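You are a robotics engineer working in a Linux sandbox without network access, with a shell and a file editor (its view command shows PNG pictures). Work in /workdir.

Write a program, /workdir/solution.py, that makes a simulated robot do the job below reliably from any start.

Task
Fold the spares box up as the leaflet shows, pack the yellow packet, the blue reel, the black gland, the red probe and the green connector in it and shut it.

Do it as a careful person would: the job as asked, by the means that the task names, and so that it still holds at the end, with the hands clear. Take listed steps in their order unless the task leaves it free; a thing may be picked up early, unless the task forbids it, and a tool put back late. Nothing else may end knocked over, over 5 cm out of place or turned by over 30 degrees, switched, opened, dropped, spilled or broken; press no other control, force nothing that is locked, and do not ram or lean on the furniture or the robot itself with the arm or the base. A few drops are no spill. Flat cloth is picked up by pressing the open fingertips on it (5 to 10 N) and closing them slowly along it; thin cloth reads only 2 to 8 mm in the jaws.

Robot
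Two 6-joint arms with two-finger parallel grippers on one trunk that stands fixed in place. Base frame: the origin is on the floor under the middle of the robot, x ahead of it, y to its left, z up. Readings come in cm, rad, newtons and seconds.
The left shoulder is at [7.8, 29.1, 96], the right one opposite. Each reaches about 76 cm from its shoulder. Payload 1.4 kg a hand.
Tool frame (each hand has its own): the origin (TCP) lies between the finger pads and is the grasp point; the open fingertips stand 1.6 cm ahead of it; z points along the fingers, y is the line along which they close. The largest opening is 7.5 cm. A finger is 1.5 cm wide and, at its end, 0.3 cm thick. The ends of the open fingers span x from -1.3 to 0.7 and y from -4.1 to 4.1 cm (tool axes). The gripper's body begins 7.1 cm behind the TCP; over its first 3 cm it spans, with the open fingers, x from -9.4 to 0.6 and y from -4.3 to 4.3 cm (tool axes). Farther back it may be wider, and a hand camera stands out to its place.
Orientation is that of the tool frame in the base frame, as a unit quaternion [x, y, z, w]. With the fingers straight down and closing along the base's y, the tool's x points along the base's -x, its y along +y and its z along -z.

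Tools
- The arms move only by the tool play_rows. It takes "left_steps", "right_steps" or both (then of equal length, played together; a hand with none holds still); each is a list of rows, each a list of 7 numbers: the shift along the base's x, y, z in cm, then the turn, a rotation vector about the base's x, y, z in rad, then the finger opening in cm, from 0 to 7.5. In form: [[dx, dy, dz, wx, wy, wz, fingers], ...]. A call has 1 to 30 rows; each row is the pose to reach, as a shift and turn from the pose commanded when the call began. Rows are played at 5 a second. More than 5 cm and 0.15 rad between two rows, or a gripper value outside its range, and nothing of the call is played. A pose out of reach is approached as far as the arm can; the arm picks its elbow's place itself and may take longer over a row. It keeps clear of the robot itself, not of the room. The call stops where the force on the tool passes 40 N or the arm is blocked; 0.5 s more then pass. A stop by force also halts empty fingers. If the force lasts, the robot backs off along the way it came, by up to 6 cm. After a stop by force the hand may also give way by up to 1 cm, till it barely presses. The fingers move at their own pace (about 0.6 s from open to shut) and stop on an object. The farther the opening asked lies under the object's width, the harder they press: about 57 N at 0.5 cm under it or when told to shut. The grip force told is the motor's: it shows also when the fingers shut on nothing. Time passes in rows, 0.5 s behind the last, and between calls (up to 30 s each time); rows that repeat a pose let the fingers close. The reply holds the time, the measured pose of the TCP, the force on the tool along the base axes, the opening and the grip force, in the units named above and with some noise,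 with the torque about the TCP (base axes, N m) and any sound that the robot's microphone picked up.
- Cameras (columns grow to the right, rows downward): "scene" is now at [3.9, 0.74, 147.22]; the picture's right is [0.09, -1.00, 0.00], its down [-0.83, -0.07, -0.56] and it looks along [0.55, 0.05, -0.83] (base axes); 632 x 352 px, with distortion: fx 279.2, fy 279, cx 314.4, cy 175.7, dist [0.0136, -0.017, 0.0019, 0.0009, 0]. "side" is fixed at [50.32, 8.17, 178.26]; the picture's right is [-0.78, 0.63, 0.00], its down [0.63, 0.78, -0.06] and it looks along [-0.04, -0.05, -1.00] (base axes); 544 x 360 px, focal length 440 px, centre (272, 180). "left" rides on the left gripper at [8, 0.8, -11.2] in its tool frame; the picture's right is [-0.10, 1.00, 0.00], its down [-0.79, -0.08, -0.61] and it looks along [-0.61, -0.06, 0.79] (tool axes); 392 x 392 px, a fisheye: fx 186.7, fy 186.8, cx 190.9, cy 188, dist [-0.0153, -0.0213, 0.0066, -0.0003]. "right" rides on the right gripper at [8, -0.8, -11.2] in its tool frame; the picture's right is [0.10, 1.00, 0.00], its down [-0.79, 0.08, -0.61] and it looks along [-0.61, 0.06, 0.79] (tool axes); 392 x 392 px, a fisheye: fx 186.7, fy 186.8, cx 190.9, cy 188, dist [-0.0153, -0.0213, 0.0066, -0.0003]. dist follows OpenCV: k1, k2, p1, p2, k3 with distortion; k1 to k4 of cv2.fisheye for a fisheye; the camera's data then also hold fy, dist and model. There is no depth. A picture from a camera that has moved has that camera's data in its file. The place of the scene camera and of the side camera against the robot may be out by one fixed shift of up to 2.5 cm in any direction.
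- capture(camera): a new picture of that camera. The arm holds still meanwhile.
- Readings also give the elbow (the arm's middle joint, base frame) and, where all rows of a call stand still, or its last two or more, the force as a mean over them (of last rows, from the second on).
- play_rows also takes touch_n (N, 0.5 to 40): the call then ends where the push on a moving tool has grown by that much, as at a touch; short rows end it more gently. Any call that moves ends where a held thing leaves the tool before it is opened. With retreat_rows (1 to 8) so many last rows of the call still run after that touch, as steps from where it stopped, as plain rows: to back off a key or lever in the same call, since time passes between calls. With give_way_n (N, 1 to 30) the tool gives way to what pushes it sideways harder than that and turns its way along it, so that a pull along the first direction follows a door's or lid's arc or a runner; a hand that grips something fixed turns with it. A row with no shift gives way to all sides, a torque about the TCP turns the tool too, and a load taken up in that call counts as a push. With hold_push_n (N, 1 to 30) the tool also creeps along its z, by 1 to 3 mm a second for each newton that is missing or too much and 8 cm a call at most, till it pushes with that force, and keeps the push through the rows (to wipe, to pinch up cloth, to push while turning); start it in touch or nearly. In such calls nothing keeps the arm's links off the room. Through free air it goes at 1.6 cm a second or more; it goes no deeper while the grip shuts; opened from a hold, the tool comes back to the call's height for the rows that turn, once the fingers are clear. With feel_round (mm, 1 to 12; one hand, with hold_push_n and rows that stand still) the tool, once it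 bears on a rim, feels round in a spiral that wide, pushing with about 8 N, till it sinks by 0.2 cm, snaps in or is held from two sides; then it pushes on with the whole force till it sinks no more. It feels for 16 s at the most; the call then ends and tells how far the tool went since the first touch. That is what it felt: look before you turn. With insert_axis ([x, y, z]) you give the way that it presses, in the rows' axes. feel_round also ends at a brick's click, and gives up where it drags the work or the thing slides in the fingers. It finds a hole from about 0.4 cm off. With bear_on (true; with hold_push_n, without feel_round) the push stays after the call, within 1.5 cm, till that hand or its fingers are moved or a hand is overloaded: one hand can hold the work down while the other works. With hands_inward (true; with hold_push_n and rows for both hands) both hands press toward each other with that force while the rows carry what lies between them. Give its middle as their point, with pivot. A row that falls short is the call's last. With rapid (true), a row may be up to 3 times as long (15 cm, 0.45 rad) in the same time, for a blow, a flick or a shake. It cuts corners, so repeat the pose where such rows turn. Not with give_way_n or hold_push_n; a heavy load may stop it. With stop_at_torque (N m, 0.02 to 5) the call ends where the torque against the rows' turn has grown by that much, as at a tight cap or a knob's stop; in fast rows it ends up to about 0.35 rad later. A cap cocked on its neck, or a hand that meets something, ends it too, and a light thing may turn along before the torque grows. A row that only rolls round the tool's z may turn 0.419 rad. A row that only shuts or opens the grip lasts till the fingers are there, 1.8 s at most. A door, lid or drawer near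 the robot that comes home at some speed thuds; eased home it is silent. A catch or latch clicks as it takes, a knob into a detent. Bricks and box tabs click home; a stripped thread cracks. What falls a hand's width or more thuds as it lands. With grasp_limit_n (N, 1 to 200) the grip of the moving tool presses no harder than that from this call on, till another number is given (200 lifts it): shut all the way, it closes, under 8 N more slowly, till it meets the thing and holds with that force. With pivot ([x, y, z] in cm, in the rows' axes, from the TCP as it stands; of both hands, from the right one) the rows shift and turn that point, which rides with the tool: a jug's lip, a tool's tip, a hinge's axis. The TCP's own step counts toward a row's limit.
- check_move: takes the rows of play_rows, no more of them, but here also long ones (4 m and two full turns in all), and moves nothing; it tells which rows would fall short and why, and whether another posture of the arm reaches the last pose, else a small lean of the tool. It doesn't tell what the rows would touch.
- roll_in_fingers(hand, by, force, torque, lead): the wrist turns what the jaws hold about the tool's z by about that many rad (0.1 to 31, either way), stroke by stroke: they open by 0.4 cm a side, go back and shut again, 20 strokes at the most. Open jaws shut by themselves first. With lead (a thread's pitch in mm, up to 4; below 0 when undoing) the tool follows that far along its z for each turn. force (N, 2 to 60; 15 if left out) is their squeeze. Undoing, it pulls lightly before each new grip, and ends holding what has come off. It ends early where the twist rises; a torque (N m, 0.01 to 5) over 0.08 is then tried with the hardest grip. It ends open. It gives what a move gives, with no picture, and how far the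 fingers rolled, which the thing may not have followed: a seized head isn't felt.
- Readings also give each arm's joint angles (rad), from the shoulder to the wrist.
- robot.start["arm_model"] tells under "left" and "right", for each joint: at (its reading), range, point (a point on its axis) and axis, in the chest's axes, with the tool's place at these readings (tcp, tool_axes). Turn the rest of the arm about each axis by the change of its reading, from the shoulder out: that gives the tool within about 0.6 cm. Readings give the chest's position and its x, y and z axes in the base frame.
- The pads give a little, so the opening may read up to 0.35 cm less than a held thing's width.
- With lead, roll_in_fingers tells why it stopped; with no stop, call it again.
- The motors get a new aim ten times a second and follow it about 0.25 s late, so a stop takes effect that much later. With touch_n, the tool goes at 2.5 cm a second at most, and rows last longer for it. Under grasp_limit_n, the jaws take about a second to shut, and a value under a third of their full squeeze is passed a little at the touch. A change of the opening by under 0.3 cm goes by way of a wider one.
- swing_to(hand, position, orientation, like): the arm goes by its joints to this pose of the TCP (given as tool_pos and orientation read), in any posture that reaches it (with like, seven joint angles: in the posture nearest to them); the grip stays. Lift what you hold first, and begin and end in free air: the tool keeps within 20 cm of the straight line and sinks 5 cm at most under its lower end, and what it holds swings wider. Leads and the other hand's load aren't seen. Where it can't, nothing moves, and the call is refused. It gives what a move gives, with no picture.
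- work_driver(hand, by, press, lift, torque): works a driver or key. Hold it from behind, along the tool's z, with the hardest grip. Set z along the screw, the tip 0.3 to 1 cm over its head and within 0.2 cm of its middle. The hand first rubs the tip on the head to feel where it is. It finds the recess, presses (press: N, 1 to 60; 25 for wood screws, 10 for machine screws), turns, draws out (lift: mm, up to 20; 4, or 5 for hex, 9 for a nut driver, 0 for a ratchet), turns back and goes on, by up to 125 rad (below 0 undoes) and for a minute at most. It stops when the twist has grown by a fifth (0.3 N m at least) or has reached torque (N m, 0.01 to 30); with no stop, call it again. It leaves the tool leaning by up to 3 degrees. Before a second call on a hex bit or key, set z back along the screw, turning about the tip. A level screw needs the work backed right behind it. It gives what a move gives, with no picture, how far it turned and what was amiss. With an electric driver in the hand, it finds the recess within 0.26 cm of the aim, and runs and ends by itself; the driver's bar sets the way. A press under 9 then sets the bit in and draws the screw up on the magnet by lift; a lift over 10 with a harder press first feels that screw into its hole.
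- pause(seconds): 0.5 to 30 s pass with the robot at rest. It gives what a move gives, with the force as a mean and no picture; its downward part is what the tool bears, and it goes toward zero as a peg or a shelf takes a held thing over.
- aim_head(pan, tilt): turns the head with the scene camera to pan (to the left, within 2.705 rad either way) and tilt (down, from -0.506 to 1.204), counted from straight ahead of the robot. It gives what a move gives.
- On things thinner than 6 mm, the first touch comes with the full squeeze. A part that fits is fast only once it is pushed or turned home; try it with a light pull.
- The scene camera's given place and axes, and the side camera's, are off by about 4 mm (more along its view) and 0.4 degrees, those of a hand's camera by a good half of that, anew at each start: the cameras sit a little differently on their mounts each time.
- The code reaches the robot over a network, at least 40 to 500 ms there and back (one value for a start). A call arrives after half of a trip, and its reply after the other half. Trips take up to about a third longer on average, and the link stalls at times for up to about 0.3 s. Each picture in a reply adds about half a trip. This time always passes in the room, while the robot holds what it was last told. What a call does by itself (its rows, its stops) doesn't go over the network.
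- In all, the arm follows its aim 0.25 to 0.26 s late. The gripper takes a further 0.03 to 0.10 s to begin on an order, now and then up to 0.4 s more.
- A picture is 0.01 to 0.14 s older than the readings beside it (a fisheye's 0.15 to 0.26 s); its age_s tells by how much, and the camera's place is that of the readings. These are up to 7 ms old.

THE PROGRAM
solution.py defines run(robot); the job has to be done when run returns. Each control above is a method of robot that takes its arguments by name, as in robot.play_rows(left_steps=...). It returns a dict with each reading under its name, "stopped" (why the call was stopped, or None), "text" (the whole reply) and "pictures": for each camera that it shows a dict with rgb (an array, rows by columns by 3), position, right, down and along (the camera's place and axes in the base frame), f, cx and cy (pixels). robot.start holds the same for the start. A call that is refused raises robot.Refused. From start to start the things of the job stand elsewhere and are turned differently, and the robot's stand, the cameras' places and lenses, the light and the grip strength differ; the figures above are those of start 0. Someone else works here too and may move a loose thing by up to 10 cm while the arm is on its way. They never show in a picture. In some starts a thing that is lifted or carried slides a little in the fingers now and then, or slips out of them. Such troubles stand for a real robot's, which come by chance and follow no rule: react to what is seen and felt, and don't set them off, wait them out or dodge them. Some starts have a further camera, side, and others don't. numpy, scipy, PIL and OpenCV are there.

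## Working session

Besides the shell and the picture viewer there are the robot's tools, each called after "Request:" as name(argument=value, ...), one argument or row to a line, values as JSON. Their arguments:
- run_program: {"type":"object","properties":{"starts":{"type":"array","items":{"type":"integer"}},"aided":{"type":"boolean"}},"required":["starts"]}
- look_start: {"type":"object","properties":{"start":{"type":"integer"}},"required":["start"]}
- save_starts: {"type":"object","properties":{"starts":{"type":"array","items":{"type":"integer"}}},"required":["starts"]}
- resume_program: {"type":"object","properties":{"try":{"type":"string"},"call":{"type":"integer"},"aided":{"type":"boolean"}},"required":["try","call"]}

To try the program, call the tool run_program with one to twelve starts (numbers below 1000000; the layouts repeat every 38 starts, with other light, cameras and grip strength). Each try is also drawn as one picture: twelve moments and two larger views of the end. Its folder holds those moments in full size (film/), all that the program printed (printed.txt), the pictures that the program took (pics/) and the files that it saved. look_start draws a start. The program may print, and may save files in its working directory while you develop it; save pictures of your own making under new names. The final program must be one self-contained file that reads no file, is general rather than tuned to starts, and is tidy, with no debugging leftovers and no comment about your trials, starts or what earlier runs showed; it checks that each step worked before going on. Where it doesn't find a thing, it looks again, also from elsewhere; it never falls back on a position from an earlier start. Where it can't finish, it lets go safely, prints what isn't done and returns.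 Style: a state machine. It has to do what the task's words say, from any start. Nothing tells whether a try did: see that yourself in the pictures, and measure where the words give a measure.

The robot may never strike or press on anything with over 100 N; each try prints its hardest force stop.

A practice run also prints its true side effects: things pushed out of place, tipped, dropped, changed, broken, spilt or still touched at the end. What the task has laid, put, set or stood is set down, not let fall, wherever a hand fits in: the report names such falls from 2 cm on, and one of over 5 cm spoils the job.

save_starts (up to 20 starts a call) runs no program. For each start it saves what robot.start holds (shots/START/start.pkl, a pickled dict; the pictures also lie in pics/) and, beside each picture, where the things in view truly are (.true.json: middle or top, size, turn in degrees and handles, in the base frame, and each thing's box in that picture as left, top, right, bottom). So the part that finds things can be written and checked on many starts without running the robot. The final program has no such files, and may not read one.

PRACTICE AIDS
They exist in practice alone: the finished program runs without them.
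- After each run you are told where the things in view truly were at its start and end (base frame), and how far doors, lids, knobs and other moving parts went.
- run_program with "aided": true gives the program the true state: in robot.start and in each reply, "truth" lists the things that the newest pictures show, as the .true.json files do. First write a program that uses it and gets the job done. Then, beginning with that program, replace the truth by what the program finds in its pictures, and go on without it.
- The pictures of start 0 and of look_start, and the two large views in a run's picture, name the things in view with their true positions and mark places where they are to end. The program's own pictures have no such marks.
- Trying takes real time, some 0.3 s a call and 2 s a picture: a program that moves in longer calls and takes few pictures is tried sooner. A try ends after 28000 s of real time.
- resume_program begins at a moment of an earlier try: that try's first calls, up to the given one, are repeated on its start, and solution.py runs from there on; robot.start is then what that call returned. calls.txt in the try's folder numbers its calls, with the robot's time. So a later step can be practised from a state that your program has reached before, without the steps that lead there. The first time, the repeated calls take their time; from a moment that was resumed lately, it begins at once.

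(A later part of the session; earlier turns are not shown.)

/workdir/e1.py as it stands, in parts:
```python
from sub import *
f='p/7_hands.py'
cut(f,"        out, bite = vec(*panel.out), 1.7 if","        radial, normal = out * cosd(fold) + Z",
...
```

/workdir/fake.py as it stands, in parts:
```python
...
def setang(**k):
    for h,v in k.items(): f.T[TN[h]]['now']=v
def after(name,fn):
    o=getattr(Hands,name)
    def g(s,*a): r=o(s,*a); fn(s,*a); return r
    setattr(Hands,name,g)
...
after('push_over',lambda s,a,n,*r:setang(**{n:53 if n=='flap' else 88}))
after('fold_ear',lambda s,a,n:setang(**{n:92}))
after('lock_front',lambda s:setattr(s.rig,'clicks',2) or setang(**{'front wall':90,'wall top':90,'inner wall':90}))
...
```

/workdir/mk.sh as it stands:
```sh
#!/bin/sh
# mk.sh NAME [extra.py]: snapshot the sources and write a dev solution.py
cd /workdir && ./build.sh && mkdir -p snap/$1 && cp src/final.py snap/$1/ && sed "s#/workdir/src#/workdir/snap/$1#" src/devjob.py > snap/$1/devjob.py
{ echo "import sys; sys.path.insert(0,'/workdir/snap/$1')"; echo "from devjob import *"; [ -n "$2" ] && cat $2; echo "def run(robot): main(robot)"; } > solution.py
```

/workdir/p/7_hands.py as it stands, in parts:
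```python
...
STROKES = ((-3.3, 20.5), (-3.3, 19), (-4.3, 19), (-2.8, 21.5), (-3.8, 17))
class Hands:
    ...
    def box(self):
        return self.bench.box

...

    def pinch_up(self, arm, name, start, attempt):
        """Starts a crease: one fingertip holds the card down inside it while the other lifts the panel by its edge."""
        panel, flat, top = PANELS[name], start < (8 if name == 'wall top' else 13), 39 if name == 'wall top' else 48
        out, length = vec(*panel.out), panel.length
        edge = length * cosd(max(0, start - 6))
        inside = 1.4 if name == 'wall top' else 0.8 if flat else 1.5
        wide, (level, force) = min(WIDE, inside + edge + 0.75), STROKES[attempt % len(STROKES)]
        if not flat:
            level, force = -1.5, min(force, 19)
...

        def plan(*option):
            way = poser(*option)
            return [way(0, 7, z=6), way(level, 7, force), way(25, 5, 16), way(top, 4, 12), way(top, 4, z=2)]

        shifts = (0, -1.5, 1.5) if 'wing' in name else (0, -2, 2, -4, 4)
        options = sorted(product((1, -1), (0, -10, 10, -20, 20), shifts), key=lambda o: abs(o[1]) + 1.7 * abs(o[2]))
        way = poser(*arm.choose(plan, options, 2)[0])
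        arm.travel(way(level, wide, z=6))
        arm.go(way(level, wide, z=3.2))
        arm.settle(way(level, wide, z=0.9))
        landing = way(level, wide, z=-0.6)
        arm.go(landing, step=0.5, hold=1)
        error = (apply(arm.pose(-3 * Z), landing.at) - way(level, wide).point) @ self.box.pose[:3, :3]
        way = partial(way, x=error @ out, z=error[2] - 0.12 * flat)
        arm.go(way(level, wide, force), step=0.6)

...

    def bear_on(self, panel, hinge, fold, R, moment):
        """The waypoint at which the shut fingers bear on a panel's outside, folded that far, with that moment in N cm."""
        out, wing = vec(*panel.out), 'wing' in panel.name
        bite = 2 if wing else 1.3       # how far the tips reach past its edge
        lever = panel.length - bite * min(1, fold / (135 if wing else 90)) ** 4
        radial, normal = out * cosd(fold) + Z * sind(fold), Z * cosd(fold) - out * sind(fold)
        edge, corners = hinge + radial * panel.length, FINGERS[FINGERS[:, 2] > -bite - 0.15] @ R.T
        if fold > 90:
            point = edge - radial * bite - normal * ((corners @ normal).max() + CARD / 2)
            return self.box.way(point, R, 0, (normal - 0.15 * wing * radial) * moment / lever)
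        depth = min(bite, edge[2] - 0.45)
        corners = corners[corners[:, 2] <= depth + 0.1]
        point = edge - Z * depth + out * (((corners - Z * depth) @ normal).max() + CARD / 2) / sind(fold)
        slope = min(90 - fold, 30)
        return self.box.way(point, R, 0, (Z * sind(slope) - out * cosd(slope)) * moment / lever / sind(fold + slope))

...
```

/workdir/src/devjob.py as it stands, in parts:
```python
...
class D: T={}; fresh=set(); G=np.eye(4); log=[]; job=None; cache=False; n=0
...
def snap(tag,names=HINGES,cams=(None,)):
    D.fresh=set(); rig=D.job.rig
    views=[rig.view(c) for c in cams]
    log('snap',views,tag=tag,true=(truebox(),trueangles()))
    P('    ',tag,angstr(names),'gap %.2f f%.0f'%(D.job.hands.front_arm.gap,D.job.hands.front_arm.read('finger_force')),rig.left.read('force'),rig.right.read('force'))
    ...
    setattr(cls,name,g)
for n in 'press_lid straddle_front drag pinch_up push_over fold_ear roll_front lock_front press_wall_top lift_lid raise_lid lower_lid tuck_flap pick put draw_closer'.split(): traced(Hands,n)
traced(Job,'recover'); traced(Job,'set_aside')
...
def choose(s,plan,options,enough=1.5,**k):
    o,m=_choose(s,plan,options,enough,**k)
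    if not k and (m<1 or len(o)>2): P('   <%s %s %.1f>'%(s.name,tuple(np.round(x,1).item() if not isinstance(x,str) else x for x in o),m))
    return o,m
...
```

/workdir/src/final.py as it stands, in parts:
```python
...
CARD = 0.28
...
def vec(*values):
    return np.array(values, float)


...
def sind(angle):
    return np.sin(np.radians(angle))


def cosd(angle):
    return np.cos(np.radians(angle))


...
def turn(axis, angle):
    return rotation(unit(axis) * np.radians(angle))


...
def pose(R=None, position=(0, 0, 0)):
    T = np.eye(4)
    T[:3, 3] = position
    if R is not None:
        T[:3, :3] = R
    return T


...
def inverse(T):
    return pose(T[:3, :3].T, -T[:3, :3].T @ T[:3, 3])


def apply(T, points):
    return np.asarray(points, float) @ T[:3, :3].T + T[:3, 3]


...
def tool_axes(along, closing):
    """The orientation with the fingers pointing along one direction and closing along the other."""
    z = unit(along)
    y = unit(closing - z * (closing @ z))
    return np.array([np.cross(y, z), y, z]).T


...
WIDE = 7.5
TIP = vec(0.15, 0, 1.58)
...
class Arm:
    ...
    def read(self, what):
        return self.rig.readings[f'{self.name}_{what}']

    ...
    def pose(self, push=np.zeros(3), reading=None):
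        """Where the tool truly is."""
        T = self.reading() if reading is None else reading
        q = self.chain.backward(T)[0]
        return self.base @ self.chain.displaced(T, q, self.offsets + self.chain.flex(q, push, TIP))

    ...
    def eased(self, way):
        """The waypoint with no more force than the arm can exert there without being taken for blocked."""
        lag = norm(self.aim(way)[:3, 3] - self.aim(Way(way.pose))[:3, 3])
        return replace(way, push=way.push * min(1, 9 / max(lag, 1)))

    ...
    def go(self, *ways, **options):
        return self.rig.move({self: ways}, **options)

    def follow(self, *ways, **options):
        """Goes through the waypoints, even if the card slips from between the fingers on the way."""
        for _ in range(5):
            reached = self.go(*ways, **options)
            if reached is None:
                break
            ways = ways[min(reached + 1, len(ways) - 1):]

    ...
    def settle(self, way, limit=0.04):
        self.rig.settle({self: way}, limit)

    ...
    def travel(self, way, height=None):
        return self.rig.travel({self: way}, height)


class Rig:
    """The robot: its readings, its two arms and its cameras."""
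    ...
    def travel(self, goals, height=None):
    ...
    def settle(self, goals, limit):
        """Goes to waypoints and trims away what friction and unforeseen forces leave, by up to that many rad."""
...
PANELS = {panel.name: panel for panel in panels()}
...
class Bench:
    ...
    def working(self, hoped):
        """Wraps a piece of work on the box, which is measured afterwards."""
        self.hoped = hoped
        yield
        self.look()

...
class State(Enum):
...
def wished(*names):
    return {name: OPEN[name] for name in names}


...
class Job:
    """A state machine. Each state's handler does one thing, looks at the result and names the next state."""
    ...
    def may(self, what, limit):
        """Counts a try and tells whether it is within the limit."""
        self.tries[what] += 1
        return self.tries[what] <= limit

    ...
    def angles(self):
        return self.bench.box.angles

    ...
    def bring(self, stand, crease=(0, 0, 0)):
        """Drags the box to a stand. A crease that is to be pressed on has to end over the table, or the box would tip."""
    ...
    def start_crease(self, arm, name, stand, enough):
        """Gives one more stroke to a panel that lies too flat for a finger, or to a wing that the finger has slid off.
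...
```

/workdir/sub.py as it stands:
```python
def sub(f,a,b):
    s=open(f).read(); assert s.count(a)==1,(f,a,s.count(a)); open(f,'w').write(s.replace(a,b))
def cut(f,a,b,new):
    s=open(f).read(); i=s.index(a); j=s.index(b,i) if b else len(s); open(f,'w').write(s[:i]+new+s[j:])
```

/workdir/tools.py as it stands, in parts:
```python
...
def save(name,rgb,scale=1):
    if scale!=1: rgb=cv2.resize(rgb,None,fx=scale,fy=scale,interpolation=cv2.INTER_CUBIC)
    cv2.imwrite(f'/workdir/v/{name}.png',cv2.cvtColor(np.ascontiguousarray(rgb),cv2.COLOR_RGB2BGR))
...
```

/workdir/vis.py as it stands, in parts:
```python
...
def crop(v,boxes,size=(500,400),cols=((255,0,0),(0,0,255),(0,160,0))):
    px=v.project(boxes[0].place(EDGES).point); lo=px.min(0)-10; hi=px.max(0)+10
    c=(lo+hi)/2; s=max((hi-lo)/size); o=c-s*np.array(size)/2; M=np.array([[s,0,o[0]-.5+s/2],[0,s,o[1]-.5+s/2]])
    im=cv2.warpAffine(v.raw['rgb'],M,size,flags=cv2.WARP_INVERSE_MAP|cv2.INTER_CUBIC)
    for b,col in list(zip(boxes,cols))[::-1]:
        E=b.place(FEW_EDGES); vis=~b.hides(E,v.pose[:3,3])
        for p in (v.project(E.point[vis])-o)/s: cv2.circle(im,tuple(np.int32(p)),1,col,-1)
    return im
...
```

View /workdir/v/seq_072_129_left.png

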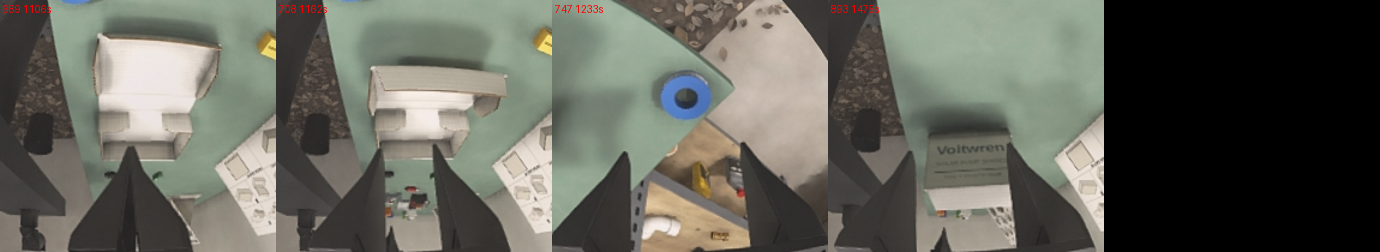

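View /workdir/v/seq_072_137_scene.png

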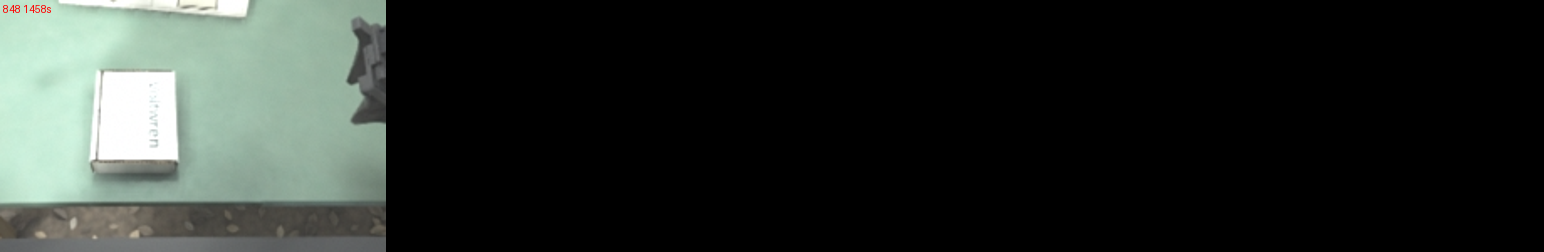

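```bash
cd /workdir && cat > seq.py <<'E'
import sys,glob,re,os
from PIL import Image,ImageDraw
run,s=sys.argv[1:3]; t0,t1=map(float,sys.argv[3:5]); cams=sys.argv[5].split(',')
d=f'runs/{run}_start{s}'
calls=[l.split() for l in open(d+'/calls.txt')]
TS=[float(c[1]) for c in calls if c[3]=='capture']
num=lambda f:int(f.split('/')[-1].split('_')[0])
fs=[f for f in sorted(glob.glob(d+'/pics/*.png'),key=lambda f:(num(f),os.path.getmtime(f))) if num(f)]
print(len(TS),len(fs),'pauses',[c[1] for c in calls if c[3]=='pause'])
ims=[]
for f,t in zip(fs[::-1],TS[::-1]):
    if t0<=t<=t1 and any(c in f.split('/')[-1] for c in cams):
        im=Image.open(f).convert('RGB')
        im=(im.crop((80,40,310,250)) if 'scene' not in f else im.crop((245,120,425,284))).resize((276,252))
        ImageDraw.Draw(im).text((3,3),f'{num(f)} {t:.0f}s',fill=(255,0,0)); ims.insert(0,im)
w,h=ims[0].size; c=6 if len(cams)>1 else 5
o=Image.new('RGB',(w*c,h*((len(ims)+c-1)//c)))
for i,im in enumerate(ims): o.paste(im,(w*(i%c),h*(i//c)))
o.save(f'v/seq_{run}_{s}.png')
E
python3 seq.py 072 129 1050 1450 left; python3 seq.py 072 137 1570 1800 right,left,scene
python3 - <<'E'
from sub import *
f='p/7_hands.py'
cut(f,"    def pinch_up(","        arm.travel(way(level, wide, z=6))",'''    def across_crease(self, arm, name, inside, top, level, force):
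        """Chooses how the hand stands across a crease, with its inner fingertip that far inside it, so that it can
        tilt about that tip from level to top. Returns the function that gives its waypoints."""
        panel, out = PANELS[name], vec(*PANELS[name].out)

        def way(sign, lean, along, tilt, gap, force=0, x=0, z=0, order=None):
            R = tool_axes(out * sind(tilt) - Z * cosd(tilt), sign * out) @ turn(Y, lean * max(tilt, 0) / top)
            point = panel.hinge + out * (x - inside) + np.cross(Z, out) * along + Z * (z + CARD / 2)
            inner_tip = vec(TIP[0] - 0.55 * np.sign(lean), -sign * (gap / 2 + 0.15), TIP[2])
            return self.box.way(point, R, gap if order is None else order, -force * Z, inner_tip)

        def plan(*option):
            at = partial(way, *option)
            return [at(0, 7, z=6), at(level, 7, force), at(25, 5, 16), at(top, 4, 12), at(top, 4, z=2)]

        shifts = (0, -1.5, 1.5) if 'wing' in name else (0, -2, 2, -4, 4)
        options = sorted(product((1, -1), (0, -10, 10, -20, 20), shifts), key=lambda o: abs(o[1]) + 1.7 * abs(o[2]))
        return partial(way, *arm.choose(plan, options, 2)[0])

    def pinch_up(self, arm, name, start, attempt):
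        """Starts a crease: one fingertip holds the card down inside it while the other lifts the panel by its edge."""
        panel, flat, top = PANELS[name], start < (8 if name == 'wall top' else 13), 39 if name == 'wall top' else 48
        out, length = vec(*panel.out), panel.length
        edge = length * cosd(max(0, start - 6))
        inside = 1.4 if name == 'wall top' else 0.8 if flat else 1.5
        wide, (level, force) = min(WIDE, inside + edge + 0.75), STROKES[attempt % len(STROKES)]
        if not flat:
            level, force = -1.5, min(force, 19)
        way = self.across_crease(arm, name, inside, top, level, force)
''')
sub(f,"    def bear_on(self",'''    def pinch_over(self, arm, name):
        """Folds a started wing right over, from where it springs back upright: one fingertip holds the lid down
        where the wing's edge will land, and the other closes on it from above."""
        length, start, top = PANELS[name].length, self.box.angles[name] - 6, 42
        inside = min(4, WIDE - 0.5 - length * cosd(start))
        way = self.across_crease(arm, name, inside, top, 3, 16)
        wide = min(WIDE, inside + length * cosd(start) + 1)
        arm.travel(way(3, wide, z=7))
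        arm.settle(way(3, wide, z=4.8))
        arm.go(way(3, wide, z=0.9), step=1.5)
        arm.go(way(3, wide, z=-0.5), way(3, wide, 16), step=0.5, grasp_limit_n=200)
        tilts, folds = np.linspace((3, start + 6), (top, 90 + top), 9)[1:].T
        gaps = inside * cosd(tilts) + length * cosd(folds - tilts)
        arm.follow(*(arm.eased(way(tilt, gap, 16)) for tilt, gap in zip(tilts, gaps)), step=1.2, ramp=True, hold=2)
        arm.follow(arm.eased(way(top, 1.2, 16, x=-0.5, order=0.9)), step=0.3, ramp=True, hold=4, grasp_limit_n=25)
        self.rig.pause(7)
        arm.trim = np.zeros(6)
        arm.follow(way(top, 2, 4), way(top, 4.5, z=0.4), way(top, 6.6, z=0.6), way(top / 2, 6.6, z=3), way(top / 2, 6.6, z=7),
                   step=2, ramp=True)

    def bear_on(self''')
E
cat > x7.py <<'E'
D.cache=True
def sides(s): return State.WINGS
Job.sides=sides
def wings(s):
    hands=s.hands; names=('left wing','right wing')[::int(hands.sense)]
    if any(s.start_crease(hands.lid_arm,*c) for c in zip(names,('square','lid'),(28,28))): return State.WINGS
    for name in names[::-1]:
        if s.angles[name]<93 and s.may(f'folding {name}',3):
            s.bring('lid')
            with s.bench.working(wished(name)):
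                D.wing=name; hands.pinch_over(hands.lid_arm,name); D.wing=None
            return State.WINGS
    return State.DONE
Job.wings=wings; D.wing=None
_pause=Rig.pause
def pause(s,t):
    if D.wing:
        a=D.job.hands.lid_arm; B=inverse(D.job.bench.box.pose)@a.pose(-14*Z)
        snap('peak gap %.2f f%.0f tips %s %s'%(a.gap,a.read('finger_force'),apply(B,TIP+Y*a.gap/2),apply(B,TIP-Y*a.gap/2)),(D.wing,'lid'))
    return _pause(s,t)
Rig.pause=pause
E
sed -i "s/drag pinch_up push_over/drag pinch_up pinch_over push_over/" src/devjob.py; tail -n 25 fake.py
```

```text
179 179 pauses ['647.6', '689.2', '1096.5', '1147.6', '1350.9', '1593.8', '1665.8', '1735.5', '1804.5', '1877.0', '1960.3']
167 167 pauses ['474.4', '512.9', '1033.5', '1087.7', '1253.3', '1380.4', '1631.2', '1695.0', '1722.6']
    v=View(f.start['pictures']['scene'],None); s.box=fit_box([v],Box(truebox()))[0]; d=truebox()[:3,3]-s.box.pose[:3,3]; v.pose=pose(None,d)@v.pose; s.box=Box(truebox()); _mt(s,v)
    Q=np.array([f.T[p.name]['centre'] for p in PARTS]); s.left_edge=max(s.left_edge,31,Q[:,1].max()+3); s.rig.shelf=vec(s.front_edge+24,s.left_edge+1)
    y=s.rig.horizon[0]; far=np.where(abs(y)<22,s.leaflet,85)
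    for q in Q:
        if q[0]>s.leaflet-3: far[abs(y-q[1])<10]=99
    s.rig.horizon=y,far; x,y=PLAN[...,0],PLAN[...,1]
    s.room=np.min([x-s.front_edge,s.left_edge-y,y-(s.left_edge-97),np.maximum(s.leaflet-x,abs(y)-22)],0); s.overview(); return v
_mt=Bench.map_table; Bench.map_table=lambda s,v:None; Bench.find_blank=fb; Rig.view=lambda s,a=None:None
def fp(s,parts):
    s.overview()
    for p in parts: s.places[p]=trueplace(p)
Bench.find_parts=fp; Bench.locate=lambda s,p,a:True
_go=Rig.move
def mv(s,paths,*a,**k):
    for arm,p in paths.items():
        p=[w for w in p if w.pose is not None]
        if p:
            t=arm.trim; arm.trim=np.zeros(6); m=arm.margin(p); arm.trim=t
            if m<.3: P('      margin',arm.name,'%.1f'%m,*[f.name for f in traceback.extract_stack()[-7:-1] if f.name not in ('g','go','run','working','__exit__')])
    return _go(s,paths,*a,**k)
Rig.move=mv
def look(s): s.watch(); s.box=Box(truebox(),trueangles())
Bench.look=look
for n in map(int,sys.argv[1:]):
    P('=== start',n); f=Fake(n); D.T={x['name']:x for x in f.start['truth']}; t=time.process_time(); D.job=Job(f); D.job.run(); P('END',D.job.step.name,'%.0f s cpu %.0f'%(f.st['clock'],time.process_time()-t))
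```

View /workdir/v/seq_072_129.png

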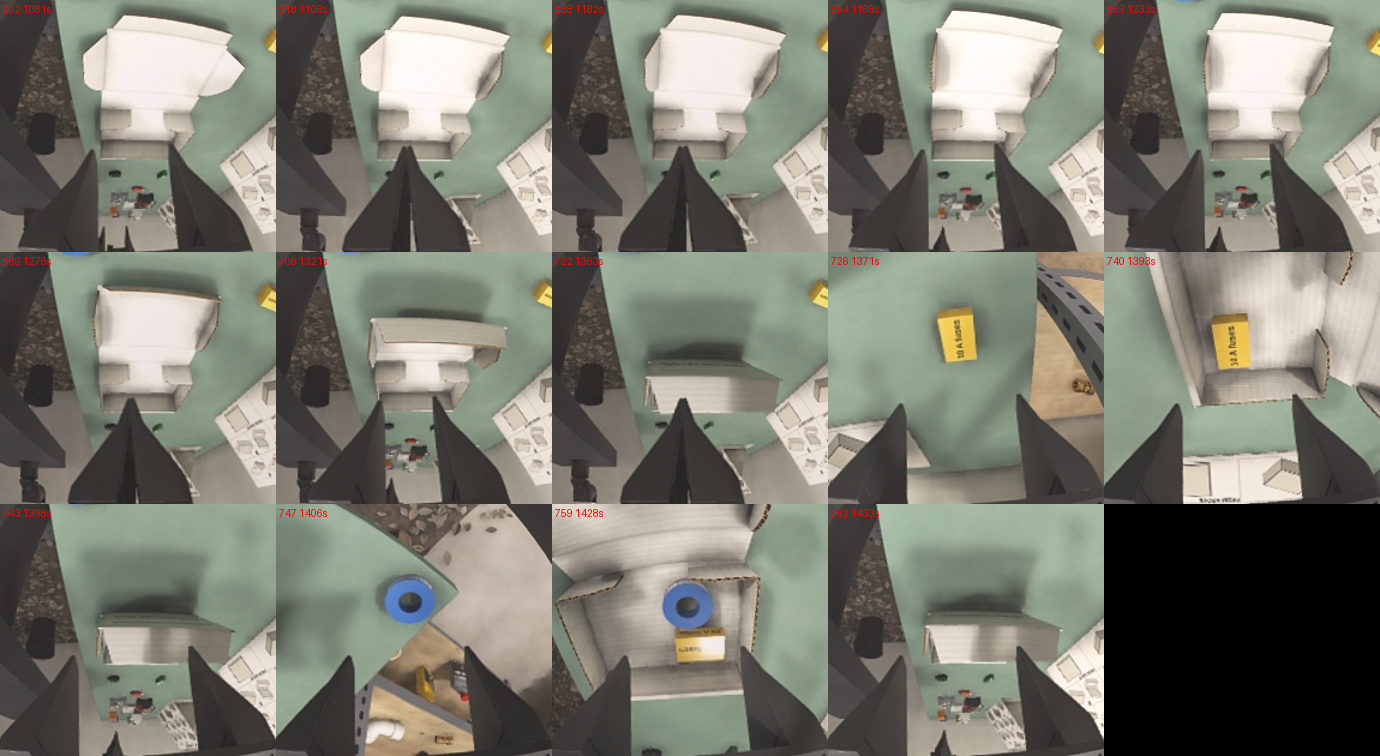

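View /workdir/v/seq_072_137.png

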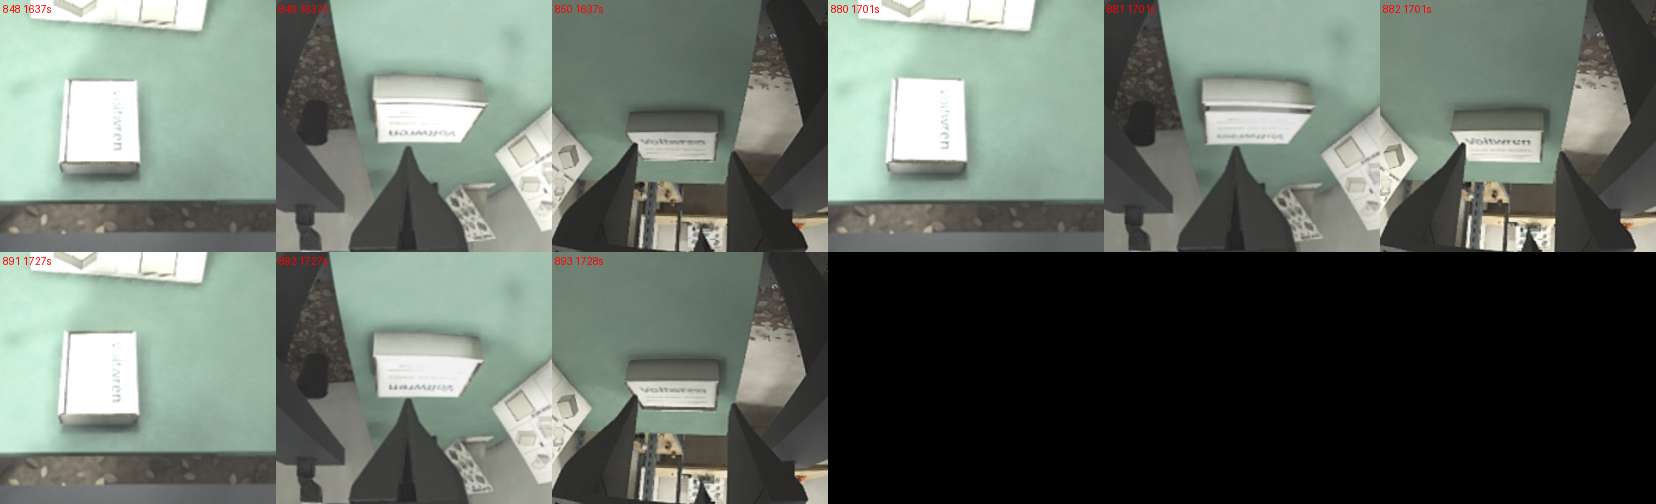

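```bash
cd /workdir && ./mk.sh k x7.py && python3 - <<'E'
s=open('fake.py').read()
if 'pinch_over' not in s:
    s=s.replace("after('fold_ear'","after('pinch_over',lambda s,a,n:setang(**{n:102}))\nafter('fold_ear'").replace("for n in map(int,sys.argv[1:]):","if os.environ.get('X'): snap=lambda *a,**k:None; exec(open(os.environ['X']).read())\nfor n in map(int,sys.argv[1:]):")
    open('fake.py','w').write(s)
E
X=x7.py python3 fake.py 26 15 9 27 2>&1 | grep -v 'rise leave' | grep -A3 'pinch_over\|===\|Error\|END' | cut -c1-120 | head -70; ls cal | tr '\n' ' '
```

```text
=== start 26
table 19.799999999999997 47.5 66.5 stations [12, 10] [np.int64(3), np.int64(4)]
set_aside yellow packet 
pick left yellow packet (0, 10)
--
pinch_over right right wing
   <right (-1, 10, 0) 2.2>
pinch_over right left wing
   <right (1, 0, 0) 5.0>
END WINGS 317 s cpu 3
=== start 15
table 25.0 37.0 68.5 stations [12, 12] [np.int64(4), np.int64(4)]
set_aside yellow packet 
pick left yellow packet (180, 10)
--
pinch_over left left wing
   <left (1, 10, 0) 2.3>
pinch_over left right wing
   <left (1, 0, 0) 5.0>
END WINGS 312 s cpu 3
=== start 9
table 25.0 52.0 63.5 stations [12, 12] [np.int64(4), np.int64(4)]
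set_aside red probe 
pick left red probe (180, 10)
--
pinch_over right right wing
   <right (-1, 10, 0) 2.2>
pinch_over right left wing
   <right (1, 0, 0) 5.0>
END WINGS 326 s cpu 3
=== start 27
table 24.5 47.5 64.7 stations [12, 12] [np.int64(4), np.int64(4)]
drag 
pinch_up right left wing 0 0
--
pinch_over right right wing
   <right (-1, 10, 0) 2.2>
pinch_over right left wing
   <right (1, 0, 0) 5.0>
END WINGS 275 s cpu 2
0.pkl 2.pkl 25.pkl 33.pkl new_0.pkl new_1.pkl new_10.pkl new_104.pkl new_105.pkl new_11.pkl new_12.pkl new_13.pkl new_14.pkl new_15.pkl new_16.pkl new_17.pkl new_18.pkl new_19.pkl new_2.pkl new_20.pkl new_21.pkl new_22.pkl new_23.pkl new_24.pkl new_25.pkl new_26.pkl new_27.pkl new_28.pkl new_29.pkl new_3.pkl new_30.pkl new_31.pkl new_32.pkl new_33.pkl new_34.pkl new_35.pkl new_36.pkl new_37.pkl new_39.pkl new_4.pkl new_44.pkl new_5.pkl new_50.pkl new_52.pkl new_54.pkl new_58.pkl new_6.pkl new_65.pkl new_66.pkl new_67.pkl new_68.pkl new_7.pkl new_71.pkl new_74.pkl new_76.pkl new_77.pkl new_78.pkl new_79.pkl new_8.pkl new_80.pkl new_84.pkl new_85.pkl new_9.pkl new_92.pkl new_97.pkl views_25.pkl views_33.pkl 
```

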